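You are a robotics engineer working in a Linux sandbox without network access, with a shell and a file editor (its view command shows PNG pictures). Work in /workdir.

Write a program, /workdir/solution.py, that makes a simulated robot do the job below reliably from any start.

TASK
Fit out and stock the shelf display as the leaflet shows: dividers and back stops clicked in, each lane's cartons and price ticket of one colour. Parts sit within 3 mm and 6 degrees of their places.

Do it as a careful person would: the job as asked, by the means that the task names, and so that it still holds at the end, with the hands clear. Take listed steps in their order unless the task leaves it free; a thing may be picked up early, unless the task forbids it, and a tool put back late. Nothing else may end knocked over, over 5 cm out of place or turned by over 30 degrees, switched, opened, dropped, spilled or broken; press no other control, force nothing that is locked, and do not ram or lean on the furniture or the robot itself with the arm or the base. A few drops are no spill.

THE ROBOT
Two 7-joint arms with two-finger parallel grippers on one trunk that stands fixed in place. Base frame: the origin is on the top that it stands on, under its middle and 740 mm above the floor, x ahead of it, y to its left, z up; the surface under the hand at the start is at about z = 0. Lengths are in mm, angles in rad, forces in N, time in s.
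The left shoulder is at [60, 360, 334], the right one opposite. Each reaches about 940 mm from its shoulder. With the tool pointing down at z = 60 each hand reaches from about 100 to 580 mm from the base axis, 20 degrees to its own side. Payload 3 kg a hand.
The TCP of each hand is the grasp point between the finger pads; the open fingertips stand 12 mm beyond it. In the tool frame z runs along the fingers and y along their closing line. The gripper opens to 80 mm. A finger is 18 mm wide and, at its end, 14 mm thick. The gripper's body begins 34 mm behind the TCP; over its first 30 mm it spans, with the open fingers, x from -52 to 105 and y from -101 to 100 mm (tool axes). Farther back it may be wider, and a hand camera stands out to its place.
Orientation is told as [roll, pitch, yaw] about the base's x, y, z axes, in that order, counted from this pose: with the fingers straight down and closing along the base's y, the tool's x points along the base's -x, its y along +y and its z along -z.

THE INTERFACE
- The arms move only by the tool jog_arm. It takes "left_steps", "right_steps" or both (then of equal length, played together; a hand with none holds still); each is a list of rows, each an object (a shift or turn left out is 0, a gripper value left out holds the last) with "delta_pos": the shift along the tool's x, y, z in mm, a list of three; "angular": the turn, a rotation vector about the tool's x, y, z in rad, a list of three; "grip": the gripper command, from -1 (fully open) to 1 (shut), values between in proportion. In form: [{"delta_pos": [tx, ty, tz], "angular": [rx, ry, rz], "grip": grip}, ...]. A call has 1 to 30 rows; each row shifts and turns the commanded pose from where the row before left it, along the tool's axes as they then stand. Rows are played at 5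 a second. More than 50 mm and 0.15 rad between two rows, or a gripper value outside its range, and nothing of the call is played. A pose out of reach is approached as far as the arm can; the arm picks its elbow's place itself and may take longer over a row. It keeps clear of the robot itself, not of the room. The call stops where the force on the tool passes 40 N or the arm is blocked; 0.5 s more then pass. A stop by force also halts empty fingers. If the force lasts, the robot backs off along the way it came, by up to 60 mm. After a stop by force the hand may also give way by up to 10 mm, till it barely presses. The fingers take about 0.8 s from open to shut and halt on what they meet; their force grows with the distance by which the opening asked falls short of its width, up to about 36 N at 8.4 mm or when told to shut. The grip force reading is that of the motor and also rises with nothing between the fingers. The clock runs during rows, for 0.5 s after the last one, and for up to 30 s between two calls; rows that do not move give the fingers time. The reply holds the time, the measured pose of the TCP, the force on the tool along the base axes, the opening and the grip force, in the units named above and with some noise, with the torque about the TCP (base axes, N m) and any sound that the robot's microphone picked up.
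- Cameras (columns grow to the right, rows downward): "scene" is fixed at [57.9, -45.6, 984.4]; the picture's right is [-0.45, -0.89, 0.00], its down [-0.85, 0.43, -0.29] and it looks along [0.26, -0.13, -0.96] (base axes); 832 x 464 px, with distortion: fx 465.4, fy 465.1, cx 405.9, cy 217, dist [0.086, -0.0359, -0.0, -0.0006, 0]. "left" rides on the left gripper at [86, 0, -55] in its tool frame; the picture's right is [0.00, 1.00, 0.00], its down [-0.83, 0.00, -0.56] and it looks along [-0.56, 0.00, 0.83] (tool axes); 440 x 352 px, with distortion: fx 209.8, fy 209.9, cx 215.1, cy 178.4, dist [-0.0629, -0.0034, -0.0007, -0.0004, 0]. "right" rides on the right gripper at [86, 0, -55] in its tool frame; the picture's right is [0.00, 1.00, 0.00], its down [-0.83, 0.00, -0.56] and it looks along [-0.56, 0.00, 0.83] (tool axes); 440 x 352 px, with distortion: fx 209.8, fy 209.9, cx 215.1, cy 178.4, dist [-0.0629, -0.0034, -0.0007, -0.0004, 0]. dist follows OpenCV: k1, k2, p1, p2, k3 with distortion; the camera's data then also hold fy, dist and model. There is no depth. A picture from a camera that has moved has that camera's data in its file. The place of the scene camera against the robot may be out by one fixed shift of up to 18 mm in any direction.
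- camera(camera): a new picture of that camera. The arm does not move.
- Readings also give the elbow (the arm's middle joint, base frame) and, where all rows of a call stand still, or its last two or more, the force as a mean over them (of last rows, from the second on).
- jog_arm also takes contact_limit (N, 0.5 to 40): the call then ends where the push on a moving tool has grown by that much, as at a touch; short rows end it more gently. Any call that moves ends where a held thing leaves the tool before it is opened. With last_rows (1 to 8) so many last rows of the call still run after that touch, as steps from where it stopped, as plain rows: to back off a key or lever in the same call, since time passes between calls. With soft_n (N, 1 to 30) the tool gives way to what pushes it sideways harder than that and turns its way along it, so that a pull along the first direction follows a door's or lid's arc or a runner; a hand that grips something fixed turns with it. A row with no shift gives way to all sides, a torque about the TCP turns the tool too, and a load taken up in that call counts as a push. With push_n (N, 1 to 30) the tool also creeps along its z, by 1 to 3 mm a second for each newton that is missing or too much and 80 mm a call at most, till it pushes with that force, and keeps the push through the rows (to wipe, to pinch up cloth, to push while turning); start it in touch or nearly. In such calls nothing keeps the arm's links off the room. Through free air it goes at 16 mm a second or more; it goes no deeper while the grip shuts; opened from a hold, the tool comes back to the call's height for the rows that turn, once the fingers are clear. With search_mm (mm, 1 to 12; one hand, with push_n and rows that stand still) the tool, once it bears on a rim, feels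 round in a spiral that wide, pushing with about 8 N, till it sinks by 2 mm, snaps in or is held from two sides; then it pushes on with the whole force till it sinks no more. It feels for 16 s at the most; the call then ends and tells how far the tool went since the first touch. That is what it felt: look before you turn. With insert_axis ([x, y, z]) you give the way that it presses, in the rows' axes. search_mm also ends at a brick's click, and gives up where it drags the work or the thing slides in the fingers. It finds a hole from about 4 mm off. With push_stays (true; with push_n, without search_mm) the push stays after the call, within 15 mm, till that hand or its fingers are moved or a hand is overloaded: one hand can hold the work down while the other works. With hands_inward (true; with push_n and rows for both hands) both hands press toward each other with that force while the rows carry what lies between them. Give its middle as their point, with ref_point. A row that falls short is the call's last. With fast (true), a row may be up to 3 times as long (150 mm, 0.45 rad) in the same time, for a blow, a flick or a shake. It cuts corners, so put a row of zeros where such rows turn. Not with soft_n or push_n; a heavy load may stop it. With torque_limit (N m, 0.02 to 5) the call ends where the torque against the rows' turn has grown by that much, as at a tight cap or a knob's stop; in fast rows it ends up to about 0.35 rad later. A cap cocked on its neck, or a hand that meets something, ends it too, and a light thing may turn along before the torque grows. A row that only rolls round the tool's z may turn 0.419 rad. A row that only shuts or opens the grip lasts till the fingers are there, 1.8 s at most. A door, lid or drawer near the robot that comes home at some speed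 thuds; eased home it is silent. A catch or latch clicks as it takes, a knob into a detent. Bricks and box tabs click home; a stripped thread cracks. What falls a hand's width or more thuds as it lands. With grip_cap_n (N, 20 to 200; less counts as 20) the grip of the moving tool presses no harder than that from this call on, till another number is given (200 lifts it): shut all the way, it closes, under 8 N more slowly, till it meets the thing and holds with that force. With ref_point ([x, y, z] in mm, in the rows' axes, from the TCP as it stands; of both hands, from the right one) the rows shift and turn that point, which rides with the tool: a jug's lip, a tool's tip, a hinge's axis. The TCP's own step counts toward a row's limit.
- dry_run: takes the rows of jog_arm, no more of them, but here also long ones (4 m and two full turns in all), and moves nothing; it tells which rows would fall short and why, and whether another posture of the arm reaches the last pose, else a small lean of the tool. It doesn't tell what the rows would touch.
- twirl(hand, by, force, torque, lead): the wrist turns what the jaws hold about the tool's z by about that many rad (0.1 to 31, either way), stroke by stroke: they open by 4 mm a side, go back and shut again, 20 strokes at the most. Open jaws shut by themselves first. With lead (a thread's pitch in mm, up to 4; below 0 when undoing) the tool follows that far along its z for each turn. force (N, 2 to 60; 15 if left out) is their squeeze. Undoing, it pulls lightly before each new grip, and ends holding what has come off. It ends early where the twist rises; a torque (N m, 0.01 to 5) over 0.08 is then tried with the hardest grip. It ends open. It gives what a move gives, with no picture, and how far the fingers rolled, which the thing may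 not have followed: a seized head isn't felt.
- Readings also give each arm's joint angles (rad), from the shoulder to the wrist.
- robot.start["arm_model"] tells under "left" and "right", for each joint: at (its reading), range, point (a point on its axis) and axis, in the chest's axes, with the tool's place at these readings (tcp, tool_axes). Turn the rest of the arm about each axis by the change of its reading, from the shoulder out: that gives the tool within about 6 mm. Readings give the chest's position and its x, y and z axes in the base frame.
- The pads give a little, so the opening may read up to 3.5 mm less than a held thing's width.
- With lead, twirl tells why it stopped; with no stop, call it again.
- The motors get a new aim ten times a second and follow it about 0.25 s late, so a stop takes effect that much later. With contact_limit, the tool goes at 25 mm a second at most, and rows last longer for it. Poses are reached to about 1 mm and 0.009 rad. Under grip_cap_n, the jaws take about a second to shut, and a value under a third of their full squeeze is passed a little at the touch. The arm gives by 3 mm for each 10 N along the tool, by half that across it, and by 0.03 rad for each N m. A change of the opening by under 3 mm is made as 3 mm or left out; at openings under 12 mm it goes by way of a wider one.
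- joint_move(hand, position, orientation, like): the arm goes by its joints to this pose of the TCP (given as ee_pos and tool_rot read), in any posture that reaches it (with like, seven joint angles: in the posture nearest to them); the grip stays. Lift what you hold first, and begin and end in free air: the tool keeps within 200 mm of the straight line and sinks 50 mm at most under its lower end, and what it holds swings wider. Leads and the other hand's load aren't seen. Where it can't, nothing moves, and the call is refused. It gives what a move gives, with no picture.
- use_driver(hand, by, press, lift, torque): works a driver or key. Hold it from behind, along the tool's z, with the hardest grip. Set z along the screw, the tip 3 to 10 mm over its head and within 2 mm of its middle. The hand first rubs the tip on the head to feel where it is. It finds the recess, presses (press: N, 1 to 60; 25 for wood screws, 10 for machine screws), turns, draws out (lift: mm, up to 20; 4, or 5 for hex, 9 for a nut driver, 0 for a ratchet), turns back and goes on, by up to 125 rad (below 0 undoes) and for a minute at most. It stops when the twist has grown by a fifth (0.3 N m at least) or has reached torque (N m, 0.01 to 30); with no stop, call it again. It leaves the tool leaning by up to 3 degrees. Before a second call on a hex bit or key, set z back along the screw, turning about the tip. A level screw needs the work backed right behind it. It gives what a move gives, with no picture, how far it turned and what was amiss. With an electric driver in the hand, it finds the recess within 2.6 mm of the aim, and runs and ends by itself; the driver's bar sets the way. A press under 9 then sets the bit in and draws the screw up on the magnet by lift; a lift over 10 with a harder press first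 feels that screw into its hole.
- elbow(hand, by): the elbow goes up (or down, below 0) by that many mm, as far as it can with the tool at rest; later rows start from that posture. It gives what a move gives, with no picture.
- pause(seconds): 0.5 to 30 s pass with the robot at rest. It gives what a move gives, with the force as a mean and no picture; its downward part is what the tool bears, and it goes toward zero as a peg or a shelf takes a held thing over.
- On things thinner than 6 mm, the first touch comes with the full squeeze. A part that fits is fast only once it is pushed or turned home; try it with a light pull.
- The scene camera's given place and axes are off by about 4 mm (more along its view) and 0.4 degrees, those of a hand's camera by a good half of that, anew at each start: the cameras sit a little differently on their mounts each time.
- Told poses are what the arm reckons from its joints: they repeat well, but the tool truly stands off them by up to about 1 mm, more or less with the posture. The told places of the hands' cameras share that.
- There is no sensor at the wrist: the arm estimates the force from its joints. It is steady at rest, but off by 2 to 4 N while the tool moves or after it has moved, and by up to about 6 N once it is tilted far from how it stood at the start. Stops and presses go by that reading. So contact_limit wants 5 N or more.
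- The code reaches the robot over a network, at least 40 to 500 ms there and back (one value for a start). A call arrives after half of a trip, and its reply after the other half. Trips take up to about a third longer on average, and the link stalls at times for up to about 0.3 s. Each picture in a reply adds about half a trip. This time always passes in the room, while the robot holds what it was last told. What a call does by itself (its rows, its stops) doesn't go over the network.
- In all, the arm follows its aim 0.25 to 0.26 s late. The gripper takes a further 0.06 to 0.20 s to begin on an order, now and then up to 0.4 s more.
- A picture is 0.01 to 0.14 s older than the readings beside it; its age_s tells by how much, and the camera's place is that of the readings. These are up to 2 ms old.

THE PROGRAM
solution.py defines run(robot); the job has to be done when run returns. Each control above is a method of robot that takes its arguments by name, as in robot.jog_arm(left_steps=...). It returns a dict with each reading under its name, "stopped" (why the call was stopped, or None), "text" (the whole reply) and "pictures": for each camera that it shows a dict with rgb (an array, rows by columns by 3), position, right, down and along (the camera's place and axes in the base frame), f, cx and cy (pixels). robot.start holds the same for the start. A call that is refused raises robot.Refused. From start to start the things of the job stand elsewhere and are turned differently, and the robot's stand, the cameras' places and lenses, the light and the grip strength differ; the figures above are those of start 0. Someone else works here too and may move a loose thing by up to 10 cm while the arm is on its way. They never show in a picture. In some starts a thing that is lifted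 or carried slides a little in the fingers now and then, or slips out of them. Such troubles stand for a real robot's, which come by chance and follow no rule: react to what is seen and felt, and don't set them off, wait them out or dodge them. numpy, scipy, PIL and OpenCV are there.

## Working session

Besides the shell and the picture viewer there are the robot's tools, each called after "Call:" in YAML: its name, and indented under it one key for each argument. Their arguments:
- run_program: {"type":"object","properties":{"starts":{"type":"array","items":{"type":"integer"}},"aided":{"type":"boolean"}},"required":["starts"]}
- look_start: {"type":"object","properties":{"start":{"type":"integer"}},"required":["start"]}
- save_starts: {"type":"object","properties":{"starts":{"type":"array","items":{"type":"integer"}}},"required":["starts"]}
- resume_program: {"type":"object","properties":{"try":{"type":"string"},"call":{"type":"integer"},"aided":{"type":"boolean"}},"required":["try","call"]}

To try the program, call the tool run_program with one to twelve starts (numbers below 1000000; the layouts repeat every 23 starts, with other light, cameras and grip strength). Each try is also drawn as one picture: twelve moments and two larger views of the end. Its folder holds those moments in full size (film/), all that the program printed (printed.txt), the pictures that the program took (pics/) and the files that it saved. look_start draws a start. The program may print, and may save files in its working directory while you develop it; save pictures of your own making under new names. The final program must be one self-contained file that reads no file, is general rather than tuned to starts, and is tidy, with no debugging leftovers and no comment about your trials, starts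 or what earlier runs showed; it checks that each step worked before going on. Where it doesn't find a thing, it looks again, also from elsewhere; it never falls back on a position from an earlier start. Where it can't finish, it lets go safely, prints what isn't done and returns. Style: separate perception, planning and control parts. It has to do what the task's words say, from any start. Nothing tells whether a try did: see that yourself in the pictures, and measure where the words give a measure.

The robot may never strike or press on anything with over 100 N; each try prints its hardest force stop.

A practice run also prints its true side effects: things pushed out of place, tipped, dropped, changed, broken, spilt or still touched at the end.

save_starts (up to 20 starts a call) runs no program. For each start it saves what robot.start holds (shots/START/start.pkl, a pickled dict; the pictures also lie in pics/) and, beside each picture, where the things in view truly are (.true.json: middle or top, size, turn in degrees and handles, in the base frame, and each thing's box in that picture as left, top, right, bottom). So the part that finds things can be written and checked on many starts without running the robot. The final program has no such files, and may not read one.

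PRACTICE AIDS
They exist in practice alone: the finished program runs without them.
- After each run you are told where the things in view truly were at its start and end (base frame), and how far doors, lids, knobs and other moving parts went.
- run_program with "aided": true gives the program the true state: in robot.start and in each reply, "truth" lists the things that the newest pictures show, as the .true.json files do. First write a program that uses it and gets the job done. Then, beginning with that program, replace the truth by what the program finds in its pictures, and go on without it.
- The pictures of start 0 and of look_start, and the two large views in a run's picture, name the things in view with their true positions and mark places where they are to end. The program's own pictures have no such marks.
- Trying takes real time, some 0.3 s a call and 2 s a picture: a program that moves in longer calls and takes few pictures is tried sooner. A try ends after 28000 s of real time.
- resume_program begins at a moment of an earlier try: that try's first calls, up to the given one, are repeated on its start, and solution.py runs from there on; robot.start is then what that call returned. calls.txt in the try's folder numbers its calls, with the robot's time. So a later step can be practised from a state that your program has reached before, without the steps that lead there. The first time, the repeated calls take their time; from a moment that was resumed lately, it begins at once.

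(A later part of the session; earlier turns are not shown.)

```bash
cd /workdir; cat src/h_rig.py src/i_arms.py dev/hook.py dev/load.py dev/mock.py dev/survey1.py /tmp/c.py
```

```text
# =============================================================================
# CONTROL: the robot's calls
# =============================================================================

class Setback(Exception):
    """A step did not work out; the job looks again and goes on from what it sees."""


class Rig:
    """The robot's controls in terms of poses, with its latest readings."""

    def __init__(self, robot):
        self.robot, self.reply = robot, robot.start
        self.aim = {hand: self.tool(hand) for hand in HANDS}
        self.told_mount = {hand: inverse(self.tool(hand)) @ View(robot.start["pictures"][hand]).camera
                           for hand in HANDS}
        self.mount = dict(self.told_mount)

    def joints(self, hand):
        return np.array(self.reply[hand + "_joint angles"], float)

    def tool(self, hand):
        turn = Rotation.from_euler("xyz", self.reply[hand + "_tool_rot"]).as_matrix() @ TOOL_DOWN
        return pose(self.reply[hand + "_ee_pos"], turn)

    def opening(self, hand):
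        return float(self.reply[hand + "_finger_gap"])

    def force(self, hand):
        return np.array(self.reply[hand + "_force"], float)

    def view(self, hand, picture):
        view = View(picture, hand, self.opening(hand), {side: self.joints(side) for side in HANDS})
        view.tool = view.camera @ inverse(self.told_mount[hand])
        view.mount_at(self.mount[hand])
        return view

    def look(self, hand):
        return self.view(hand, self.robot.camera(camera=hand)["pictures"][hand])

    def hop(self, hand, joints):
        """A short move by the joints; tells whether the robot took it on."""
        tool = tool_pose(hand, joints)
        angles = Rotation.from_matrix(tool[:3, :3] @ TOOL_DOWN).as_euler("xyz")
        try:
            self.reply = self.robot.joint_move(hand=hand, position=tool[:3, 3].tolist(), orientation=angles.tolist(),
                                               like=joints.tolist())
        except self.robot.Refused:
            return False
        self.aim[hand] = self.tool(hand) if self.reply["stopped"] else tool
        if self.reply["stopped"]:
            raise Setback(f"the {hand} arm was stopped: {self.reply['stopped']}")
        return True

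    def jog(self, hand, *tools, step=10.0, rest=0, **limits):
        """Moves the tool along straight lines by `step` mm a row, and tells whether it got there."""
        chain = [self.aim[hand]]
        for tool in tools:
            distance, angle = apart(chain[-1], tool)
            count = max(1, int(np.ceil(max(distance / step, angle / 0.1))))
            chain += [between(chain[-1], tool, (k + 1) / count) for k in range(count)]
        changes = [inverse(a) @ b for a, b in zip(chain, chain[1:])] + [np.eye(4)] * rest
        rows = [{"delta_pos": c[:3, 3].tolist(), "angular": rotvec_of(c[:3, :3]).tolist()} for c in changes]
        for first in range(0, len(rows), 30):
            self.reply = self.robot.jog_arm(**{hand + "_steps": rows[first:first + 30]}, **limits)
            if self.reply["stopped"]:
                self.aim[hand] = self.tool(hand)
                return False
        self.aim[hand] = chain[-1]
        return True

    def set_fingers(self, hand, opening, **limits):
        command = float(np.clip(1 - 2 * opening / FULL_OPENING, -1, 1))
        self.reply = self.robot.jog_arm(**{hand + "_steps": [{"grip": command}]}, **limits)


# =============================================================================
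# CONTROL: moving through free space and looking round
# =============================================================================

SURVEY_HEIGHT = 410.0
LONGEST_HOP = 520.0


class Arms:
    """Moves one arm at a time round what is known of the workplace."""

    def __init__(self, rig, place):
        self.rig, self.place = rig, place
        self.rng = np.random.default_rng(0)

    def space(self, hand, over_parts=False, without=(), load=None, other=None):
        obstacles = self.place.room(over_parts) + self.place.things(without, fine=False)
        return Space(hand, obstacles, self.rig.joints(other_hand(hand)) if other is None else other, load)

    def go(self, space, joints):
        way = space.way(self.rig.joints(space.hand), joints, self.rng)
        if way is None:
            raise Setback(f"the {space.hand} arm finds no free way")
        for goal in way:
            start = self.rig.joints(space.hand)
            count = int(np.ceil(np.linalg.norm((goal - start) * JOINT_SWEEP) / LONGEST_HOP))
            for k in range(count):
                self._hop(space.hand, start + (goal - start) * (k + 1) / count)

    def _hop(self, hand, joints, halvings=2):
        if not self.rig.hop(hand, joints):
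            if not halvings:
                raise Setback(f"a move of the {hand} arm was refused")
            self._hop(hand, (self.rig.joints(hand) + joints) / 2, halvings - 1)
            self._hop(hand, joints, halvings - 1)

    def rise(self, hand, height):
        """Draws the hand straight up, as far as that is within easy reach."""
        tool, joints = self.rig.aim[hand], self.rig.joints(hand)
        for _ in range(int(np.ceil((height - tool[2, 3]) / 20))):
            joints, reached = follow(hand, joints, shifted(tool, 20 * Z))
            if not reached or limit_margin(joints) < 0.03:
                break
            tool = shifted(tool, 20 * Z)
        if tool is not self.rig.aim[hand]:
            self.rig.jog(hand, tool, step=20)

    def park(self, hand):
        if np.abs(self.rig.joints(hand) - PARKED).max() > 0.15:
            self.rise(hand, TALLEST_PART + 50)
            self.go(self.space(hand, over_parts=True), PARKED)

    def look_from(self, hands, cameras):
        """A picture from the first of the camera poses that one of the hands can take, or None."""
        spaces = [self.space(hand, over_parts=True, other=PARKED) for hand in hands]
        for camera, space in itertools.product(cameras, spaces):
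            hand = space.hand
            joints, cost = space.rated_postures([camera @ inverse(self.rig.mount[hand])], margin=15)
            if len(joints) and cost[0] < 4:
                self.park(other_hand(hand))
                self.rise(hand, TALLEST_PART + 50)
                effort = np.linalg.norm((joints - self.rig.joints(hand)) * JOINT_SWEEP, axis=1) / 1000
                self.go(space, joints[np.argmin(cost + effort)])
                return self.rig.look(hand)
        return None

    def look_round(self, point, distance, headings, hands=None):
        """Pictures of a point from several sides."""
        hands = hands or nearest_hands(point[1])
        views = [self.look_from(hands, cameras_round(point, distance, heading)) for heading in headings]
        return [view for view in views if view]

    def sweep(self, columns):
        """Pictures of the bench from high up: along each column from the near side and from the far side."""
        views = []
        for hand in HANDS:
            mine = [y for y in columns if nearest_hands(y)[0] == hand]
            for x, y, heading in [(250, y, 0.0) for y in mine] + [(540, y, np.pi) for y in mine[::-1]]:
                cameras = [camera_pose((x + shift, y, SURVEY_HEIGHT), heading + turn, 0.35)
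                           for shift in (0, 50, -50) for turn in (0, 0.4, -0.4)]
                views.append(self.look_from([hand], cameras))
        return [view for view in views if view]


def nearest_hands(y):
    return HANDS if y > -60 else HANDS[::-1]


import pickle as _pk, time as _tm, traceback as _tb
np.set_printoptions(precision=1,suppress=True,linewidth=170)
class _Rec:
    def __init__(s,r):
        s._r=r; s.start=r.start; s.Refused=r.Refused; s.last=r.start; s.shots=[]; s.n=0; s.log=[]
        if not all(h in (r.start.get('pictures') or {}) for h in HANDS):
            s.start=s.last=dict(r.pause(seconds=0.5)); s.start['pictures']={h:r.camera(camera=h)['pictures'][h] for h in HANDS}; s.n=3
        for h in HANDS: s._keep(h,s.start)
    def _keep(s,c,r):
        d=dict(r['pictures'][c]); d['rgb']=cv2.imencode('.png',d['rgb'])[1]; d.update(cam=c,truth=r.get('truth'),call=s.n,tag=TAG[0],read={k:v for k,v in s.last.items() if k not in('pictures','truth')}); s.shots.append(d)
    def __getattr__(s,k):
        f=getattr(s._r,k)
        def g(**a):
            try: r=f(**a)
            except s.Refused as e: print('refused',s.n,k,str(e)[:200],np.round(a.get('like',0),2)); raise
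            s.n+=1
            if k=='camera': s._keep(a['camera'],r)
            elif k!='dry_run': s.last=r; s.log.append((s.n,k,a,{k:v for k,v in r.items() if k not in('pictures','truth')}))
            return r
        return g
TAG=['']
_run=run
def run(robot):
    rec=_Rec(robot); t0=_tm.time(); c0=_tm.process_time()
    try: _run(rec)
    except Exception: print(_tb.format_exc()[-500:])
    finally:
        _pk.dump(rec.shots,open('shots.pkl','wb')); _pk.dump(rec.log,open('log.pkl','wb')); print('real %.0f cpu %.0f sim %.0f calls %d pics %d'%(_tm.time()-t0,_tm.process_time()-c0,rec.last['t'],rec.n,len(rec.shots)))
import glob,pickle,sys,time,json
_src=''.join(open(f).read() for f in sorted(glob.glob('/workdir/src/*.py')))
open('/tmp/_all.py','w').write(_src)
exec(compile(_src,'/tmp/_all.py','exec'))
np.set_printoptions(precision=2,suppress=True,linewidth=170)
def rundir(run): return glob.glob(f'/workdir/runs/{run:03d}_*')[0] if isinstance(run,int) else f'/workdir/runs/{run[0]:03d}_start{run[1]}'
def log(run): return pickle.load(open(rundir(run)+'/log.pkl','rb'))
def startof(run): return int(rundir(run).split('start')[-1].split('_')[0])
def shots(run):
    S=pickle.load(open(rundir(run)+'/shots.pkl','rb'))
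    for s in S:
        if s['rgb'].ndim<3: s['rgb']=cv2.imdecode(s['rgb'],1)
    return S
def start(s): return pickle.load(open(f'/workdir/shots/{s}/start.pkl','rb'))
def toolof(rd,h): return pose(rd[h+'_ee_pos'],Rotation.from_euler('xyz',rd[h+'_tool_rot']).as_matrix()@TOOL_DOWN)
class _R: pass
def rigof(st):
    r=_R(); r.start=st; return Rig(r)
def viewsof(run,calib=True,S=None,ncal=10):
    S=shots(run) if S is None else S
    if isinstance(run,int) and run<10: g=rigof(start(startof(run)))
    else: g=rigof({**S[0]['read'],'pictures':{'left':S[0],'right':S[1]}})
    V=[]
    for s in S:
        if s['cam']=='scene': continue
        g.reply=s['read']; v=g.view(s['cam'],s); v.truth=s['truth']; v.tag=s.get('tag'); v.call=s.get('call'); V.append(v)
    if calib:
        for h in HANDS:
            W=[v for v in V[:ncal] if v.hand==h and v.opening>60]
            if W: g.mount[h]=rough_mount(W[0],g.told_mount[h])
        g.mount=calibrate([v for v in V[:ncal] if v.opening>60],g.mount,[])
        for v in V: v.mount_at(g.mount[v.hand])
    return g,V
def save(ims,cols,name='/tmp/v.png'):
    ims=list(ims)
    H=max(i.shape[0] for i in ims);W=max(i.shape[1] for i in ims)
    ims=[np.pad(i,((0,H-i.shape[0]),(0,W-i.shape[1]),(0,0))) for i in ims]
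    while len(ims)%cols: ims.append(np.zeros_like(ims[0]))
    cv2.imwrite(name,np.vstack([np.hstack(ims[i:i+cols]) for i in range(0,len(ims),cols)])[:,:,::-1])
def draw(v,trs=(),sc=3,crop=None,gain=1.3,text=None):
    im=cv2.resize((np.clip(v.rgb/255*gain,0,1)**.8*255).astype(np.uint8),None,fx=sc,fy=sc,interpolation=cv2.INTER_CUBIC)
    for t in trs:
        for p,m in zip(t.pixel,t.matched()):
            cv2.circle(im,tuple(np.round(((p+.5)*sc-.5)*16).astype(int)),16 if sc>1.5 else 8,(0,255,0) if m>.4 else (255,0,0),-1,cv2.LINE_AA,4)
    if crop: im=im[int(max(crop[2],0)*sc):int(crop[3]*sc),int(max(crop[0],0)*sc):int(crop[1]*sc)]
    im=np.ascontiguousarray(im[::-1,::-1])
    if text is not None: cv2.putText(im,str(text),(4,16),0,.5,(255,255,0),1,cv2.LINE_AA)
    return im
def P(T): return None if T is None else np.array([*T[:3,3],np.degrees(yaw_of(T)),np.degrees(np.arccos(min(T[2,2],1)))]).round(1)
def D(T): return np.array([*T[:3,3],*np.degrees(rotvec_of(T[:3,:3]))]).round(2)
def layout(n):
    d=pickle.load(open(f'/workdir/dev/lay/{n}.pkl','rb')); W=Workplace(); K={k.name:k for k in (DIVIDER,STOP,FENCE,CARTON,TICKET,HEADER)}
    W.__dict__.update(d); W.parts=[Part(K[k],c,T) for k,c,T in d['parts']]; return W
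class Mock:
    """kinematics only; pictures are the start's with the moved camera"""
    class Refused(Exception): pass
    def __init__(s,n):
        s.start=start(n); s.q={h:np.array(s.start[h+'_joint angles']) for h in HANDS}; s.gap={h:80. for h in HANDS}; s.t=0; s.calls=0
        s.mount=Rig(s).told_mount; s.aim={h:tool_pose(h,s.q[h]) for h in HANDS}; s.trail=[]
    def reply(s):
        r={'t':s.t,'stopped':None,'text':''}; s.calls+=1
        for h in HANDS:
            T=tool_pose(h,s.q[h]); r.update({h+'_ee_pos':T[:3,3],h+'_tool_rot':Rotation.from_matrix(T[:3,:3]@TOOL_DOWN).as_euler('xyz'),h+'_joint angles':s.q[h].copy(),h+'_finger_gap':s.gap[h],h+'_force':np.zeros(3)})
        return r
    def joint_move(s,hand,position,orientation,like):
        s.t+=1+np.abs(like-s.q[hand]).max()/.75; s.q[hand]=np.array(like); s.aim[hand]=tool_pose(hand,s.q[hand]); return s.reply()
    def jog_arm(s,left_steps=None,right_steps=None,**k):
        for h,rows in (('left',left_steps),('right',right_steps)):
            for r in rows or []:
                s.aim[h]=s.aim[h]@pose(r.get('delta_pos',(0,0,0)),rot_of(r.get('angular',(0,0,0)))); s.q[h],ok=follow(h,s.q[h],s.aim[h]); s.t+=.2
                if not ok or limit_margin(s.q[h])<0: print('  mock: row fell short',h,s.q[h])
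                if 'grip' in r: s.gap[h]=40*(1-r['grip'])
        s.t+=.5; return s.reply()
    def camera(s,camera):
        C=tool_pose(camera,s.q[camera])@s.mount[camera]; s.trail.append((camera,C))
        return {'pictures':{camera:{**s.start['pictures'][camera],'position':C[:3,3],'right':C[:3,0],'down':C[:3,1],'along':C[:3,2]}}}

def run(robot):
    rig=Rig(robot); place=Workplace(); arms=Arms(rig,place)
    views=[rig.view(h,robot.start['pictures'][h]) for h in HANDS]
    rig.mount=calibrate(views,{v.hand:rough_mount(v,rig.told_mount[v.hand]) for v in views},[])
    for v in views: v.mount_at(rig.mount[v.hand])
    place.note_walls(views)
    for h in HANDS: arms.rise(h,TALLEST+50)
    TAG[0]='sweep'
    views+=arms.sweep(place.right+np.linspace(950,190,4)); place.note_walls(views)
    print(place.ahead,place.right,place.read_survey(views))
    for h in HANDS[::-1] if place.base[1,3]>-200 else ['right']:
        TAG[0]='base'
        arms.look_round(place.base[:3,3],280,np.array([0,1,2,-1])*np.pi/2,[h])
exec(open('/workdir/dev/load.py').read())
import os
def lean(a): return round(float(np.degrees(np.arccos(min(1,-a.tools[-1][2,2])))))
def fl(a): return 'F' if abs(a.joints[0][4])>1.7 else '*' if len(a.tools)>2 else '.'
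for n in sorted(int(f[:-4]) for f in os.listdir('/workdir/dev/lay'))[int(sys.argv[1])::2]:
    W=layout(n); done=[]; out=[]; t=time.time()
    for step in STEPS:
        for seat in step:
            cand=[p for p in W.parts if p.kind is seat.kind and p.colour==seat.colour(W.lanes) and p not in done]
            routes=[]
            for p in cand:
                src=Station(W,p,p.pose,True)
                routes+=[(src,Station(W,p,W.base@seat.pose@like,False),.3*k) for k,like in enumerate(p.kind.likenesses)]
            b=best_carry(routes)
            if b is None:
                src,tg,_=routes[0]; p=src.part
                out.append(f"{p.kind.name[0].upper()}!"+'/'.join(''.join(h[0] for h in HANDS if any(s.access(h,g) for g in GRASPS[p.kind])) for s in (src,tg)))
            else: p=b.source.part; out.append(f"{p.kind.name[0]}{b.take.hand[0]}{b.cost:.0f}"+(fl(b.take)+fl(b.leave)).replace('..','')+(f"<{lean(b.leave)}" if lean(b.leave) else ''))
            p.pose=W.base@seat.pose; done.append(p)
    print(n,round(time.time()-t),' '.join(out))
```

```bash
cd /workdir; cat src/c_edges.py
```

```text
# =============================================================================
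# PERCEPTION: pictures, and fitting edge models to them
# =============================================================================

# Cues say how the inside of an edge differs from its outside, as weights on log R, G, B.
CUE = {"dark": (-0.33, -0.34, -0.33), "grey": (-1.0, 0.0, 1.0), "white": (-0.3, 0.3, 0.9),
       "purple": (0.5, -1.5, 1.0), "blue": (-1.0, 0.0, 1.0), "green": (-1.0, 1.4, -0.4),
       "orange": (1.5, -1.0, -0.5), "yellow": (0.2, 0.8, -1.0)}
PROFILE_STEP = 0.5
PALM_SLOPE = 0.71  # in a hand's picture the palm begins this many focal lengths below the centre


class Edges:
    """Points on a model's edges, with the normals of the two faces that meet there.

    An edge is looked for where it is the model's outline; a crease also where it borders a face that looks up."""

    FIELDS = ("point", "along", "first", "second", "cue", "crease")

    def __init__(self, point, along, first, second, cue, crease):
        self.point, self.along, self.first, self.second = point, along, first, second
        self.cue, self.crease = cue, crease

    @staticmethod
    def line(a, b, first, second, cue, step=2.5, crease=False, inset=1.0):
        a, b = np.array(a, float), np.array(b, float)
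        length = np.linalg.norm(b - a)
        count = max(1, int(round(length / step)))
        share = (inset + (np.arange(count) + 0.5) / count * (length - 2 * inset)) / length
        same = [np.tile(np.asarray(v, float), (count, 1)) for v in (unit(b - a), unit(first), unit(second), CUE[cue])]
        return Edges(a + share[:, None] * (b - a), *same, np.full(count, crease))

    @staticmethod
    def prism(profile, half_width, cue, step=2.5):
        """A counter-clockwise (y, z) profile drawn out along x."""
        profile = np.array(profile, float)
        sides = np.roll(profile, -1, 0) - profile
        normals = unit(np.stack([0 * sides[:, 0], sides[:, 1], -sides[:, 0]], 1))
        lines = []
        for k, (corner, side, normal) in enumerate(zip(profile, sides, normals)):
            found = [([x, *corner], [x, *(corner + side)], normal, x * X) for x in (-half_width, half_width)]
            if normals[k - 1] @ normal < 0.9 and np.cross(normals[k - 1], normal)[0] > 0:
                found.append(([-half_width, *corner], [half_width, *corner], normal, normals[k - 1]))
            lines += [Edges.line(*entry, cue, step, crease=True) for entry in found]
        return Edges.joined(lines)

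    @staticmethod
    def joined(sets):
        sets = list(sets)
        return Edges(*(np.concatenate([getattr(s, key) for s in sets]) for key in Edges.FIELDS))

    def __len__(self):
        return len(self.point)

    def __add__(self, other):
        return Edges.joined([self, other])

    def __getitem__(self, which):
        return Edges(*(getattr(self, key)[which] for key in Edges.FIELDS))

    def at(self, where):
        turn = where[:3, :3].T
        return Edges(apply(where, self.point), self.along @ turn, self.first @ turn, self.second @ turn,
                     self.cue, self.crease)


def ramp(value, low, high):
    return np.clip((value - low) / (high - low), 0, 1)


# How well a pixel fits each colour: u = log(R/G), v = log(B/G), light is measured against the bench's.
WOOD = np.array([0.19, -0.30])
COLOURS = {
    "wood": lambda u, v, light: ramp(np.hypot(u - WOOD[0], v - WOOD[1]), 0.2, 0.12),
    "blue": lambda u, v, light: ramp(v + 0.3 * u, 0.08, 0.22) * ramp(u + 0.25 * v, 0.14, 0.04),
    "purple": lambda u, v, light: ramp(v + u, 0.25, 0.45) * ramp(u, -0.02, 0.08) * ramp(v, 0.05, 0.2),
    "green": lambda u, v, light: ramp(u, 0.1, -0.12) * ramp(v, -0.1, -0.22) * ramp(v + u, -0.85, -0.7) ** (u > -0.2),
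    "yellow": lambda u, v, light: ramp(v, -0.65, -0.95) * ramp(u, -0.2, -0.05) * ramp(u, 0.36, 0.26),
    "orange": lambda u, v, light: ramp(u, 0.28, 0.39) * ramp(v, -0.28, -0.4),
    "grey": lambda u, v, light: ramp(np.hypot(u + 0.06, v - 0.06), 0.3, 0.2),
    "white": lambda u, v, light: ramp(np.hypot(u, v), 0.22, 0.12) * ramp(light, 0.6, 0.95),
}


class View:
    """A hand camera's picture, with the camera's pose and how the robot stood."""

    def __init__(self, picture, hand=None, opening=FULL_OPENING, joints=None):
        self.rgb = np.ascontiguousarray(picture["rgb"])
        self.smooth = cv2.GaussianBlur(self.rgb.astype(np.float32), (0, 0), 0.6)
        left, _, right = np.linalg.svd(np.array([picture["right"], picture["down"], picture["along"]], float).T)
        self.camera = pose(picture["position"], left @ right)
        self.focal = np.array([picture["f"], picture.get("fy", picture["f"])], float)
        self.centre = np.array([picture["cx"], picture["cy"]], float)
        self.lens = np.array(picture.get("dist", np.zeros(5)), float)
        self.hand, self.opening, self.joints, self.tool = hand, opening, joints, None
        self.depth = np.full(self.rgb.shape[:2], np.inf, np.float32)
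        self._tints, self._shares = None, {}

    @property
    def eye(self):
        return self.camera[:3, 3]

    def pixels(self, points):
        """Where points appear; those behind the camera or far outside its field land outside the picture."""
        local = (np.asarray(points, float) - self.eye) @ self.camera[:3, :3]
        flat = local[..., :2] / np.maximum(local[..., 2:], 1.0)
        x, y = flat[..., 0], flat[..., 1]
        r2 = np.minimum(x * x + y * y, 2.2)
        k1, k2, p1, p2, k3 = self.lens
        tangential = np.stack([2 * p1 * x * y + p2 * (r2 + 2 * x * x), p1 * (r2 + 2 * y * y) + 2 * p2 * x * y], -1)
        radial = 1 + k1 * r2 + k2 * r2 ** 2 + k3 * r2 ** 3
        return (flat * radial[..., None] + tangential * (r2 < 2.2)[..., None]) * self.focal + self.centre

    def at_height(self, pixels, z):
        """The points at height z that the pixels show."""
        pixels = np.asarray(pixels, float)
        flat = cv2.undistortPointsIter(((pixels - self.centre) / self.focal).reshape(-1, 1, 2), np.eye(3), self.lens,
                                       None, None, (cv2.TERM_CRITERIA_COUNT, 20, 0)).reshape(pixels.shape)
        rays = np.concatenate([flat, np.ones(flat.shape[:-1] + (1,))], -1) @ self.camera[:3, :3].T
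        return self.eye + rays * (z - self.eye[2]) / np.minimum(rays[..., 2:], -1e-3)

    def paint(self, image, outline, value=1.0, origin=(0, 0)):
        """Fills the convex hull of some points in an image whose first pixel is the picture's `origin`."""
        corners = np.clip(self.pixels(outline) - origin, -3000, 3000)
        hull = cv2.convexHull(np.round(corners * 8).astype(np.int32))
        cv2.fillConvexPoly(image, hull, float(value), cv2.LINE_8, 3)

    def mount_at(self, mount):
        """Sets the camera on its tool, and notes how far it sees before the robot is in its way."""
        self.camera = self.tool @ mount
        shapes = list(finger_boxes(self.opening).grown(0.7).at(self.tool).corners())
        circle = rot_z(np.arange(12) * np.pi / 6)[:, :, 0]
        for hand in HANDS:
            beyond = SPHERE_LINK < (HAND_LINK - 1 if hand == self.hand else HAND_LINK + 1)
            for middle, radius in zip(sphere_places(hand, self.joints[hand])[beyond], SPHERES[beyond, 3]):
                across = np.linalg.svd((middle - self.eye)[None])[2][[1, 2, 0]]
                shapes.append(middle + 1.1 * radius * circle @ across)
        self.depth[:] = np.inf
        for distance, shape in sorted(((np.linalg.norm(s.mean(0) - self.eye), s) for s in shapes), key=lambda e: -e[0]):
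            if ((shape - self.eye) @ self.camera[:3, 2]).min() > 5:
                self.paint(self.depth, shape, distance)
        self.depth[int(self.centre[1] + PALM_SLOPE * self.focal[1]):] = 0

    def shows(self, points, others=None, border=3):
        """Which points lie in the picture, hidden neither by the robot nor by the other boxes."""
        pixels = self.pixels(points)
        seen = ((pixels > border) & (pixels < np.array(self.rgb.shape[1::-1]) - 1 - border)).all(-1)
        seen &= (points - self.eye) @ self.camera[:3, 2] > 15
        column, row = np.round(pixels[seen]).astype(int).T
        seen[seen] = np.linalg.norm(points[seen] - self.eye, axis=-1) < self.depth[row, column]
        if others is not None:
            seen[seen] = ~others.blocks(self.eye, points[seen])
        return seen

    def share(self, colour):
        """For each pixel how well it fits a colour, once the picture is balanced on the bench's wood."""
        if self._tints is None:
            log = np.log(self.smooth + 6)
            tint, light = log[..., ::2] - log[..., 1:2], self.smooth[..., 1]
            some, wood = tint[::3, ::3], WOOD
            for _ in range(3):
                near = np.linalg.norm(some - wood, axis=-1) < 0.15
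                wood = (some[near].sum(0) + 300 * WOOD) / (near.sum() + 300)
            tint = tint + (WOOD - wood).astype(np.float32)
            self._tints = tint[..., 0], tint[..., 1], light / np.median(np.append(light[::3, ::3][near], 90))
        if colour not in self._shares:
            self._shares[colour] = COLOURS[colour](*self._tints).astype(np.float32)
        return self._shares[colour]

    def share_at(self, colour, points):
        return sampled(self.share(colour), self.pixels(points))


def sampled(image, pixels, how=cv2.INTER_LINEAR):
    grid = np.asarray(pixels, np.float32).reshape(-1, pixels.shape[-2], 2)
    found = cv2.remap(image, grid[..., 0], grid[..., 1], how, borderMode=cv2.BORDER_REPLICATE)
    return np.maximum(found, 0).reshape(pixels.shape[:-1] + image.shape[2:])


class Traces:
    """How strongly a picture shows an edge across each visible point of a model, at each offset in pixels."""

    def __init__(self, view, edges, others=None, reach=6.0):
        to_eye = unit(view.eye - edges.point)
        facing = np.stack([(edges.first * to_eye).sum(1), (edges.second * to_eye).sum(1)], 1)
        outline = (facing.max(1) > 0.03) & (facing.min(1) < 0)
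        upward = np.stack([edges.first[:, 2], edges.second[:, 2]], 1)
        crease = edges.crease & (facing.min(1) >= 0) & (upward.max(1) > 0.45)
        self.index = np.nonzero(outline | crease)[0]
        self.index = self.index[view.shows(edges.point[self.index], others)]
        edges, crease = edges[self.index], crease[self.index]
        first_shown = np.where(crease, upward[self.index].argmax(1), facing[self.index].argmax(1))[:, None] == 0
        self.view, self.point = view, edges.point
        self.offsets = np.arange(-reach, reach + 1e-6, PROFILE_STEP)
        self.pixel = view.pixels(edges.point)
        along = unit(view.pixels(edges.point + 0.3 * edges.along) - self.pixel)
        self.across = along[:, ::-1] * [1, -1]
        if not len(edges):
            self.strength = self.slope = np.zeros((0, len(self.offsets)))
            return
        shown = np.where(first_shown, edges.first, edges.second)
        other = np.where(first_shown, edges.second, edges.first)
        inward = unit(shown * (shown * other).sum(1, keepdims=True) - other)
        side = ((view.pixels(edges.point + 0.3 * inward) - self.pixel) * self.across).sum(1)
        self.across *= np.where(side > 0, -1.0, 1.0)[:, None]

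        wide = np.arange(-reach - 1.5, reach + 1.5 + 1e-6, PROFILE_STEP)
        line = self.pixel[:, None] + wide[None, :, None] * self.across[:, None]
        profile = sum(sampled(view.smooth, line + k * along[:, None], cv2.INTER_CUBIC) for k in (-1.2, 0, 1.2)) / 3
        self.slope = np.linalg.norm(profile[:, 4:-2] - profile[:, 2:-4], axis=-1)
        contrast = self.slope / (np.linalg.norm(profile[:, 3:-3], axis=-1) + 40)
        log = np.log(profile + 12)
        agrees = ((log[:, :-6] - log[:, 6:]) * edges.cue[:, None]).sum(-1)
        same_hue = crease & (np.abs(edges.cue.sum(1)) < 0.1)
        gate = np.clip(agrees / 0.14, 0.5 * same_hue[:, None], 1)
        self.strength = gate * contrast ** 2 / (contrast ** 2 + 0.05 ** 2)

    def __len__(self):
        return len(self.index)

    def nearest(self, spread):
        """Offset and strength of the best edge near each point."""
        slope, rows = self.slope, np.arange(len(self))
        peak = np.zeros(slope.shape, bool)
        peak[:, 1:-1] = (slope[:, 1:-1] >= slope[:, :-2]) & (slope[:, 1:-1] > slope[:, 2:])
        merit = peak * self.strength * np.sqrt(slope) * np.exp(-0.5 * (self.offsets / spread) ** 2)
        k = np.clip(merit.argmax(1), 1, slope.shape[1] - 2)
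        low, middle, high = slope[rows, k - 1], slope[rows, k], slope[rows, k + 1]
        nudge = np.clip(0.5 * (low - high) / np.minimum(low - 2 * middle + high, -1e-6), -0.5, 0.5)
        return self.offsets[k] + nudge * PROFILE_STEP, self.strength[rows, k] * peak[rows, k]

    def merit(self, offsets):
        """The summed strength for each row of offsets."""
        blurred = cv2.GaussianBlur(self.strength, (7, 1), 1.5) if len(self) else self.strength
        column = np.clip(np.round((offsets - self.offsets[0]) / PROFILE_STEP).astype(int) + 1, 0, len(self.offsets) + 1)
        return np.pad(blurred, ((0, 0), (1, 1)))[np.arange(len(self)), column].sum(-1)

    def matched(self, tolerance=1.0):
        offset, strength = self.nearest(tolerance)
        return strength * np.exp(-0.5 * (offset / tolerance) ** 2)

    def sensitivity(self, pivot):
        """Pixels across the edge for each mm of shift and each rad of turn about the pivot: shape (points, 6)."""
        shift = np.stack([((self.view.pixels(self.point + 0.1 * axis) - self.pixel) * self.across).sum(1) / 0.1
                          for axis in np.eye(3)], 1)
        return np.hstack([shift, np.cross(self.point - pivot, shift)])


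def robust_weights(offset, strength, spread):
    return strength / (1 + (offset / (0.6 * spread)) ** 2) ** 2


def moved(where, change, pivot=None):
    """The pose after a shift and a turn (six numbers, base axes) about a pivot."""
    pivot = where[:3, 3] if pivot is None else pivot
    return pose(pivot + change[:3]) @ pose(turn=rot_of(change[3:])) @ pose(-pivot) @ where


FLAT_MOVES = np.eye(6)[[0, 1, 5]]
LEVEL_MOVES = np.eye(6)[[0, 1, 5, 2]]
ALL_MOVES = np.eye(6)[[0, 1, 5, 2, 3, 4]]


@dataclass
class Fit:
    """A fitted pose, the share of the model's edges that the pictures bear out, and how many were in view."""
    pose: np.ndarray
    match: float
    seen: int


def fit(edges, body, guess, views, doubt, moves=FLAT_MOVES, others=Boxes(), search=True):
    """Moves a model till its edges lie on the pictures'; `doubt` is how far the guess may be off along each move."""
    doubt, amount = np.array(doubt, float), np.zeros(len(moves))
    pivot = apply(guess, edges.point.mean(0))
    views = [view for view in views if view.shows(apply(guess, edges.point[::7])).any()]

    def traced(reach):
        where = moved(guess, amount @ moves, pivot)
        placed, blocking = edges.at(where), others + body.at(where)
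        for view in views:
            traces = Traces(view, placed, blocking, reach(view))
            yield traces, traces.sensitivity(pivot + (amount @ moves)[:3]) @ moves.T

    if not views:
        return Fit(guess, 0.0, 0)
    if search:
        found = list(traced(lambda view: np.ceil(3 + 1.5 * doubt[0] * view.focal[0] / np.linalg.norm(pivot - view.eye))))
        slopes = np.vstack([slope for _, slope in found] + [np.zeros(len(moves))])
        steps = np.clip(np.ceil(doubt * np.percentile(np.abs(slopes), 80, axis=0) / 1.5), 1, 9).astype(int)
        trials = grid_of(*[np.linspace(-1, 1, 2 * n + 1) if k < 3 else [0.0] for k, n in enumerate(steps)])
        merit = sum(traces.merit((trials * doubt) @ slope.T) for traces, slope in found)
        amount = trials[(merit * (1 - 0.06 * (trials ** 2).sum(1))).argmax()] * doubt
    for spread in (2.5, 1.8, 1.2, 1.0):
        square, pull = np.diag(4 / doubt ** 2), -4 * amount / doubt ** 2
        for traces, slope in traced(lambda view: 5):
            offset, strength = traces.nearest(spread)
            weight = robust_weights(offset, strength, spread)
            square, pull = square + slope.T @ (slope * weight[:, None]), pull + slope.T @ (weight * offset)
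        amount += np.linalg.solve(square, pull)
    matched = np.concatenate([traces.matched() for traces, _ in traced(lambda view: 3)])
    return Fit(moved(guess, amount @ moves, pivot), matched.sum() / max(len(matched), 10), len(matched))
```

```bash
cd /workdir; cat src/e_finding.py
```

```text
# =============================================================================
# PERCEPTION: finding the bench, the kit and the cameras' true places
# =============================================================================

MAP_STEP = 4.0
MAP_POINTS = np.stack(np.meshgrid(np.arange(-120, 900, MAP_STEP), np.arange(-1300, 640, MAP_STEP), [0.0],
                                  indexing="ij"), -1)[:, :, 0]


def from_above(views, colour, z=0.0):
    """For each view a map of the colour on a level plane; NaN where the view does not show it."""
    points = MAP_POINTS + z * Z
    return np.array([np.where(view.shows(points), view.share_at(colour, points), np.nan) for view in views])


def bench_ends(views):
    """How far the bench's wood is seen to reach ahead and to the right."""
    wood = (np.nan_to_num(from_above(views, "wood")).max(0) > 0.6).astype(np.uint8)
    wood = cv2.morphologyEx(wood, cv2.MORPH_OPEN, np.ones((7, 7), np.uint8))
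    _, labels, stats, _ = cv2.connectedComponentsWithStats(wood)
    wood = np.isin(labels, 1 + np.nonzero(stats[1:, cv2.CC_STAT_AREA] > 1500)[0])
    if not wood.any():
        return 0.0, 0.0
    return MAP_POINTS[wood.sum(1) > 25, 0, 0].max(initial=0.0), MAP_POINTS[0, wood.sum(0) > 25, 1].min(initial=0.0)


def rough_mount(view, told):
    """A hand camera's place on its tool, from where a picture shows the finger pads."""
    view.camera, view.depth[:] = view.tool @ told, np.inf
    traces = Traces(view, pad_edges(view.opening).at(view.tool), reach=20)
    trials = grid_of(np.arange(-6.5, 6.6, 0.5), np.arange(-6.5, 6.6, 0.5), np.arange(-9, 11.1, 1.0))
    slope = -traces.sensitivity(view.eye)[:, :3] @ view.camera[:3, :3]
    return told @ pose(trials[traces.merit(trials @ slope.T).argmax()])


def calibrate(views, mounts, marks, others=Boxes(), pads=4.0):
    """The cameras' mounts that make all views agree on the finger pads and on marks given as (edges, pose)."""
    doubt = np.concatenate([[2.5, 2.5, 3.5, 0.005, 0.005, 0.005]] * 2 + [[3, 3, 0.03]] * len(marks))
    change = np.zeros(len(doubt))

    def mount(hand):
        own = change[6 * HANDS.index(hand):][:6]
        return mounts[hand] @ pose(own[:3], rot_of(own[3:]))

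    for spread in (3, 2.5, 2, 1.5, 1.2, 1):
        square, pull = np.diag(1 / doubt ** 2), -change / doubt ** 2
        for view in views:
            view.camera, depth = view.tool @ mount(view.hand), view.depth
            view.depth = np.full_like(depth, np.inf)
            found = [(Traces(view, pad_edges(view.opening).at(view.tool), reach=5), None)]
            view.depth = depth
            for k, (edges, where) in enumerate(marks):
                placed = edges.at(moved(where, change[12 + 3 * k:][:3] @ FLAT_MOVES))
                found.append((Traces(view, placed, others, reach=5), k))
            for traces, k in found:
                slope, first = np.zeros((len(traces), len(doubt))), 6 * HANDS.index(view.hand)
                slope[:, first:first + 6] = -traces.sensitivity(view.eye) @ np.kron(np.eye(2), view.camera[:3, :3])
                offset, strength = traces.nearest(spread)
                weight = robust_weights(offset, strength, spread)
                if k is None:
                    weight *= pads / sum(other.hand == view.hand for other in views)
                else:
                    slope[:, 12 + 3 * k:15 + 3 * k] = traces.sensitivity(marks[k][1][:3, 3]) @ FLAT_MOVES.T
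                    weight *= 40 / (weight.sum() + 80)
                square, pull = square + slope.T @ (slope * weight[:, None]), pull + slope.T @ (weight * offset)
        change += np.linalg.solve(square, pull)
    return {hand: mount(hand) for hand in HANDS}


def best_places(views, inside, around, yaws, z, count=1):
    """The best poses of a flat grey shape; it and the wood round it are given as boxes."""
    maps = from_above(views, "grey", z)
    vote = (np.nansum(2 * maps - 1, 0) / np.maximum(np.isfinite(maps).sum(0), 1)).astype(np.float32)
    cells = np.arange(-60, 61) * MAP_STEP
    cells = grid_of(cells, cells, [0.0]).reshape(len(cells), len(cells), 3)
    scores = []
    for yaw in yaws:
        shape, whole = (boxes.at(flat_pose(0, 0, yaw)).distance(cells).min(-1) <= 0 for boxes in (inside, around))
        rim = whole & ~shape
        scores.append(cv2.filter2D(vote, -1, shape / shape.sum() - rim / rim.sum(), borderType=cv2.BORDER_CONSTANT))
    scores, found = np.array(scores), []
    for _ in range(count):
        k, i, j = np.unravel_index(scores.argmax(), scores.shape)
        found.append(flat_pose(*MAP_POINTS[i, j, :2], yaws[k]))
        scores[:, max(i - 25, 0):i + 25, max(j - 25, 0):j + 25] = -9
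    return found


def find_base(views):
    plate = BASE_BOXES[:1]
    rough = best_places(views, plate, plate.grown(14), np.arange(36) * np.pi / 36, PLATE, 2)
    views = sorted(views, key=lambda view: -view.shows(apply(rough[0], BASE_EDGES.point)).sum())[:5]
    fits = [fit(BASE_EDGES[::4], BASE_BOXES, guess @ turn, views, (8, 8, 0.06))
            for guess in rough for turn in (np.eye(4), HALF_TURN)]
    best = max(fits, key=lambda found: found.match)
    return best.pose if best.match > 0.25 else None


def find_leaflet(views):
    """The leaflet's pose, and the lanes' colours from left to right as its view from above shows them."""
    rough = best_places(views, Boxes.spanning((-210, 210, 0, 24, -1, 1)), Boxes.spanning((-240, 240, -20, 24, -1, 1)),
                        np.linspace(-0.4, 0.4, 21) - np.pi / 2, 0.0, 3)
    left, right, low, high = LEAFLET_PLAN
    lanes = np.array([grid_of(np.linspace(-5, 5, 4) + (left + right) / 2 + 0.35 * PITCH * lane,
                              low + np.linspace(0.25, 0.55, 6) * (high - low), [0.0]) for lane in (-1, 0, 1)])
    for guess in rough:
        where = fit(LEAFLET_EDGES, Boxes(), guess, views, (14, 14, 0.04)).pose
        points = apply(where @ LEAFLET_SHEET, lanes)
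        seen = np.array([view.shows(points) for view in views])
        shares = {colour: (np.array([view.share_at(colour, points) for view in views]) * seen).sum((0, 2))
                  / np.maximum(seen.sum((0, 2)), 1) for colour in LANE_COLOURS}
        for order in itertools.permutations(LANE_COLOURS):
            if min(shares[colour][lane] for lane, colour in enumerate(order)) > 0.25:
                return where, order
    return None, None


def silhouette(view, boxes):
    """The boxes' shape in the picture, with a margin, and the pixel at which it begins."""
    corners = boxes.corners()
    pixels = np.clip(view.pixels(corners).reshape(-1, 2), -150, 600)
    origin = np.floor(pixels.min(0)).astype(int) - 3
    shape = np.zeros(np.ceil(pixels.max(0) - origin + 4).astype(int)[::-1], np.float32)
    for outline in corners:
        view.paint(shape, outline, 1.0, origin)
    return shape, origin


def colour_votes(view, colour):
    """For each pixel: 1 for the colour, -1 for the bench, little for the rest: print, gloss or things in front."""
    share = cv2.morphologyEx(view.share(colour), cv2.MORPH_CLOSE, np.ones((5, 5), np.uint8))
    return (share - (1 - share) * (0.25 + 0.75 * view.share("wood"))) * np.isinf(view.depth)


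def sightings(view, kind, colour, rests, floor_at):
    """Rough poses at which the kind's silhouette fits the picture's patches of a colour."""
    vote, found, pad = colour_votes(view, colour), [], 400
    _, _, stats, centres = cv2.connectedComponentsWithStats((vote > 0.2).astype(np.uint8))
    vote = np.pad(vote, pad)
    for (_, _, width, height, area), centre in zip(stats[1:], centres[1:]):
        trials, reach = [], min(int(max(width, height) / 2) + 2, 90)
        for rest in rests if area > 40 else ():
            middle = apply(rest, kind.middle)[2]
            floor = floor_at(view.at_height(centre, middle))
            if floor is None:
                continue
            x, y, _ = view.at_height(centre, floor + middle)
            for yaw in np.arange(0, 2 * np.pi / len(kind.likenesses), min(0.262, 8 / kind.size[:2].max())):
                shape, origin = silhouette(view, kind.boxes.at(flat_pose(x, y, yaw, floor) @ rest))
                if area < 0.3 * shape.sum():
                    continue
                rim = 0.7 * (cv2.dilate(shape, np.ones((7, 7), np.uint8)) - shape)
                (left, top), (right, bottom) = origin + pad - reach, origin + pad + reach + shape.shape[::-1]
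                score = cv2.matchTemplate(vote[top:bottom, left:right], shape - rim, cv2.TM_CCORR)
                _, best, _, shift = cv2.minMaxLoc(score / (shape.sum() + rim.sum()))
                spot = view.at_height(centre + shift - reach, floor + middle)
                trials.append((best, flat_pose(*spot[:2], yaw, floor) @ rest))
        found += distinct([trial for trial in trials if trial[0] > 0.4], kind, 12, 0.5)[:3]
    return found


def distinct(rated, kind, distance, angle):
    """The best of the rated poses, leaving out those near a better one."""
    kept = []
    for score, where in sorted(rated, key=lambda entry: -entry[0]):
        if all(np.any(np.array(misplacement(kind, where, other)) > (distance, angle)) for _, other in kept):
            kept.append((score, where))
    return kept


def misplacement(kind, a, b):
    """Distance between the middles of two poses of a part, and the least angle between them."""
    cosine = max((np.trace(a[:3, :3].T @ (b @ like)[:3, :3]) - 1) / 2 for like in kind.likenesses)
    return np.linalg.norm(apply(a, kind.middle) - apply(b, kind.middle)), np.arccos(np.clip(cosine, -1, 1))


def agreement(views, kind, colour, where):
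    """How well the pictures' colours bear out a part at a pose: up to 1."""
    total = weight = 0.0
    for view in views:
        if view.shows(apply(where, kind.middle)[None])[0]:
            shape, (left, top) = silhouette(view, kind.boxes.at(where))
            vote = np.pad(colour_votes(view, colour), 400)[top + 400:, left + 400:][:shape.shape[0], :shape.shape[1]]
            total, weight = total + (vote * shape).sum() / shape.sum(), weight + (np.abs(vote) * shape).sum() / shape.sum()
    return total / max(weight, 0.5)


def find_loose(views, kind, colour, rests, floor_at, others):
    """Poses of the parts of one kind and colour that the pictures show, the surest first."""
    rough = distinct([entry for view in views for entry in sightings(view, kind, colour, rests, floor_at)], kind, 9, 0.3)
    rated = []
    for _, guess in rough[:24]:
        if agreement(views, kind, colour, guess) > 0.2:
            found = fit(kind.edges[colour], kind.boxes, guess, views, (8, 8, 8 / kind.size[:2].max()), others=others)
            rated.append((found.match * agreement(views, kind, colour, found.pose), found.pose))
    kept = []
    for score, where in sorted(rated, key=lambda entry: -entry[0]):
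        if kind.boxes.at(where).gap(Boxes.joined(kind.boxes.at(other) for _, other in kept)) > -2:
            kept.append((score, where))
    return kept


def holder_model(holder):
    edges = Edges.joined(kind.edges[kind.colours[0]].at(where) for kind, where in holder.poses() if kind is not TICKET)
    return edges, Boxes.joined([holder.boxes()] + [kind.boxes.at(where) for kind, where in holder.poses()
                                                   if kind is not FENCE])


def find_holder(holder, guesses, views):
    fits = [fit(*holder_model(holder), guess, views, (6, 6, 0.06)) for guess in guesses]
    best = max(fits, key=lambda found: found.match, default=None)
    return best.pose if best and best.match > 0.3 else None


def ticket_colours(views, poses, others):
    """The colours of the tickets at these poses; there is one of each."""
    face = grid_of(np.linspace(-22, 22, 12), [-1.5, 1.5], np.linspace(12, 30, 7))
    shares = []
    for where in poses:
        points = apply(where, face)
        seen = [view.shows(points, others + TICKET.boxes.at(where)) for view in views]
        shares.append({colour: sum((view.share_at(colour, points) * some).sum() for view, some in zip(views, seen))
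                       for colour in LANE_COLOURS})
    return max(itertools.permutations(LANE_COLOURS),
               key=lambda order: sum(np.sqrt(share[colour]) for share, colour in zip(shares, order)))
```

View /workdir/start0/pics/000_scene.png

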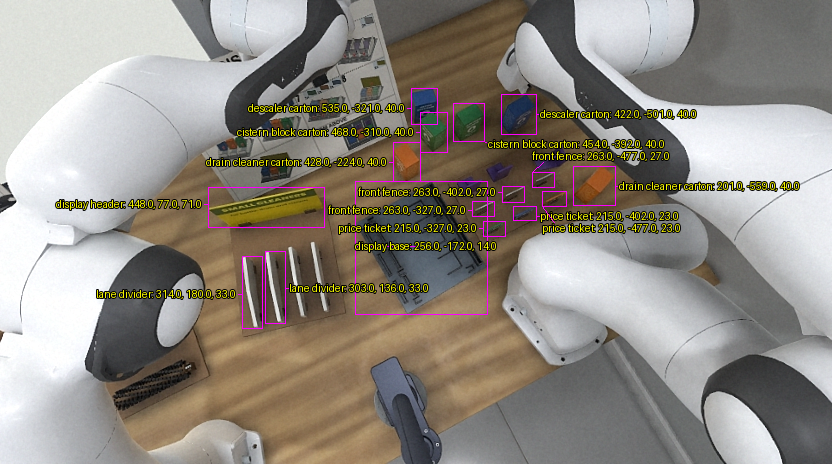

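```bash
cd /workdir; cat > dev/p16.py <<'EOF'

def run(robot):
    rig=Rig(robot); out=[]
    def dry(hand,T):
        c=inverse(rig.aim[hand])@T
        try: r=robot.dry_run(**{hand+'_steps':[{"delta_pos":c[:3,3].tolist(),"angular":rotvec_of(c[:3,:3]).tolist()}]})
        except robot.Refused as e: return 'REF '+str(e)
        return r['text']
    for r in (110,130,150,170,190,220):
        for z in (30,70,130):
            for yaw in range(0,360,45):
                T=pose((60+r,-360,z),rot_z(np.radians(yaw))@TOOL_DOWN)
                out.append(('right',r,z,yaw,dry('right',T)))
    for y in (-330,-400,-440,-480):
        for x in (190,230,280):
            for yaw in range(0,360,90):
                T=pose((x,y,30),rot_z(np.radians(yaw))@TOOL_DOWN)
                out.append(('left',x,y,yaw,dry('left',T)))
    import pickle; pickle.dump(out,open('dry.pkl','wb'))
EOF
cat src/*.py dev/p16.py dev/hook.py > solution.py
```

```text
(no output)
```

Call:
run_program:
  starts: [0]
  aided: true

```text
start 0: the program ran to its end; ended at 28 s after 192 calls; force stops 0; side effects: none; picture: runs/016_start0/film.png
truly, at the start (base frame, mm): display base middle [256.0, -172.0, 14.0], turned -176.0 degrees; front fence middle [263.0, -327.0, 27.0], turned -90.0 degrees; price ticket middle [215.0, -402.0, 23.0], turned -90.0 degrees; descaler carton middle [422.0, -501.0, 40.0], turned 96.0 degrees; descaler carton middle [535.0, -321.0, 40.0], turned -102.0 degrees; front fence middle [263.0, -402.0, 27.0], turned -90.0 degrees; price ticket middle [215.0, -477.0, 23.0], turned -90.0 degrees; drain cleaner carton middle [428.0, -224.0, 40.0], turned 7.0 degrees; drain cleaner carton middle [201.0, -559.0, 40.0], turned -70.0 degrees; front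 fence middle [263.0, -477.0, 27.0], turned -90.0 degrees; price ticket middle [215.0, -327.0, 23.0], turned -90.0 degrees; cistern block carton middle [454.0, -392.0, 40.0], turned -86.0 degrees; cistern block carton middle [468.0, -310.0, 40.0], turned -168.0 degrees; display header middle [448.0, 77.0, 71.0], turned -104.0 degrees; lane divider middle [314.0, 180.0, 33.0], turned -104.0 degrees; lane divider middle [303.0, 136.0, 33.0], turned -104.0 degrees
truly, at the end (base frame, mm): display base middle [256.0, -172.0, 14.0], turned -176.0 degrees; front fence middle [263.0, -327.0, 27.0], turned -90.0 degrees; price ticket middle [215.0, -402.0, 23.0], turned -90.0 degrees; descaler carton middle [422.0, -501.0, 40.0], turned 96.0 degrees; descaler carton middle [535.0, -321.0, 40.0], turned -102.0 degrees; front fence middle [263.0, -402.0, 27.0], turned -90.0 degrees; price ticket middle [215.0, -477.0, 23.0], turned -90.0 degrees; drain cleaner carton middle [428.0, -224.0, 40.0], turned 7.0 degrees; drain cleaner carton middle [201.0, -559.0, 40.0], turned -70.0 degrees; front fence middle [263.0, -477.0, 27.0], turned -90.0 degrees; price ticket middle [215.0, -327.0, 23.0], turned -90.0 degrees; cistern block carton middle [454.0, -392.0, 40.0], turned -86.0 degrees; cistern block carton middle [468.0, -310.0, 40.0], turned -168.0 degrees; display header middle [448.0, 77.0, 71.0], turned -104.0 degrees; lane divider middle [314.0, 180.0, 33.0], turned -104.0 degrees; lane divider middle [303.0, 136.0, 33.0], turned -104.0 degrees
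real 46 cpu 0 sim 0 calls 192 pics 2
```

```bash
cd /workdir; python3 -c "
import pickle,re,collections
o=pickle.load(open('runs/016_start0/dry.pkl','rb'))
c=collections.OrderedDict()
for e in o:
    k=re.sub(r'-?\d+\.?\d*','#',e[4]); c.setdefault(k,[]).append(e)
ks=list(c)
for i,k in enumerate(ks): print(chr(65+i),len(c[k]),c[k][0][4][:600])
rows=collections.OrderedDict()
for e in o: rows.setdefault(e[:3],[]).append(chr(65+ks.index(re.sub(r'-?\d+\.?\d*','#',e[4]))))
for k,v in rows.items(): print(k,''.join(v))
"
```

```text
A 29 right hand would fall short: row 1 (row 1: the arm would meet the robot's body; short by 249.0 mm and 0.0 rad; no clear posture reaches the last pose from here)
B 23 right hand would fall short: row 1 (row 1: joint 2, 4 at its end (1 is at the shoulder); short by 237.0 mm and 1.012 rad; no clear posture reaches the last pose from here)
C 2 right hand would fall short: row 1 (row 1: joint 4 at its end (1 is at the shoulder); short by 227.0 mm and 0.995 rad; no clear posture reaches the last pose from here)
D 29 right hand would fall short: row 1 (row 1: the arm would meet the robot's body; short by 228.0 mm and 1.99 rad; no clear posture reaches the last pose from here; it does with the tool turned by [0.0, 0.524, 0.0] rad about the base axes)
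E 52 right hand would fall short: row 1 (row 1: the arm would meet the robot's body; short by 150.0 mm and 0.454 rad; another posture of the arm reaches the last pose)
F 6 right hand would fall short: row 1 (row 1: joint 2, 4 at its end (1 is at the shoulder); short by 137.0 mm and 1.222 rad; another posture of the arm reaches the last pose)
G 3 right hand would fall short: row 1 (row 1: joint 4 at its end (1 is at the shoulder); short by 140.0 mm and 0.419 rad; another posture of the arm reaches the last pose)
H 8 left hand would fall short: row 1 (row 1: the arm would meet the robot's body; short by 86.0 mm and 0.0 rad; no clear posture reaches the last pose from here)
I 24 left hand would fall short: row 1 (row 1: the arm would meet the other arm; short by 136.0 mm and 0.401 rad; no clear posture reaches the last pose from here)
J 3 left hand would fall short: row 1 (row 1: the arm would meet the robot's body; short by 262.0 mm and 1.571 rad; no clear posture reaches the last pose from here; it does with the tool turned by [-0.367, 0.367, 0.0] rad about the base axes)
K 1 left hand would fall short: row 1 (row 1: the arm would meet the other arm; short by 105.0 mm and 0.332 rad; no clear posture reaches the last pose from here; it does with the tool turned by [0.0, 0.524, 0.0] rad about the base axes)
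L 2 left hand would fall short: row 1 (row 1: the arm would meet the robot's body; short by 243.0 mm and 1.553 rad; another posture of the arm reaches the last pose)
M 2 every row is in reach
N 4 left hand would fall short: row 1 (row 1: the arm would meet the other arm; short by 74.0 mm and 0.244 rad; another posture of the arm reaches the last pose)
O 2 left hand would fall short: row 1 (row 1: joint 7 at its end (1 is at the shoulder); short by 218.0 mm and 1.501 rad; another posture of the arm reaches the last pose)
P 2 left hand would fall short: row 1 (row 1: joint 7 at its end (1 is at the shoulder); short by 279.0 mm and 1.588 rad; no clear posture reaches the last pose from here)
('right', 110, 30) AABBBBBA
('right', 110, 70) AABBBBBA
('right', 110, 130) AABBAABA
('right', 130, 30) AACADACA
('right', 130, 70) AABBBBBA
('right', 130, 130) AABBDABA
('right', 150, 30) ADADDDAD
('right', 150, 70) DDADDDAD
('right', 150, 130) AEBFEEBG
('right', 170, 30) DEDEEDDD
('right', 170, 70) DEDEEDDE
('right', 170, 130) DEFFEEFF
('right', 190, 30) DEDEEEDE
('right', 190, 70) DEDEEEDE
('right', 190, 130) EGEEEEEG
('right', 220, 30) EEEEEEEE
('right', 220, 70) EEEEEEEE
('right', 220, 130) EEEEEFEE
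('left', 190, -330) HIJH
('left', 230, -330) JKLJ
('left', 280, -330) MNOM
('left', 190, -400) HIHH
('left', 230, -400) HILH
('left', 280, -400) NNON
('left', 190, -440) IIHI
('left', 230, -440) IIPI
('left', 280, -440) IIII
('left', 190, -480) IIPI
('left', 230, -480) IIII
('left', 280, -480) IIII
```

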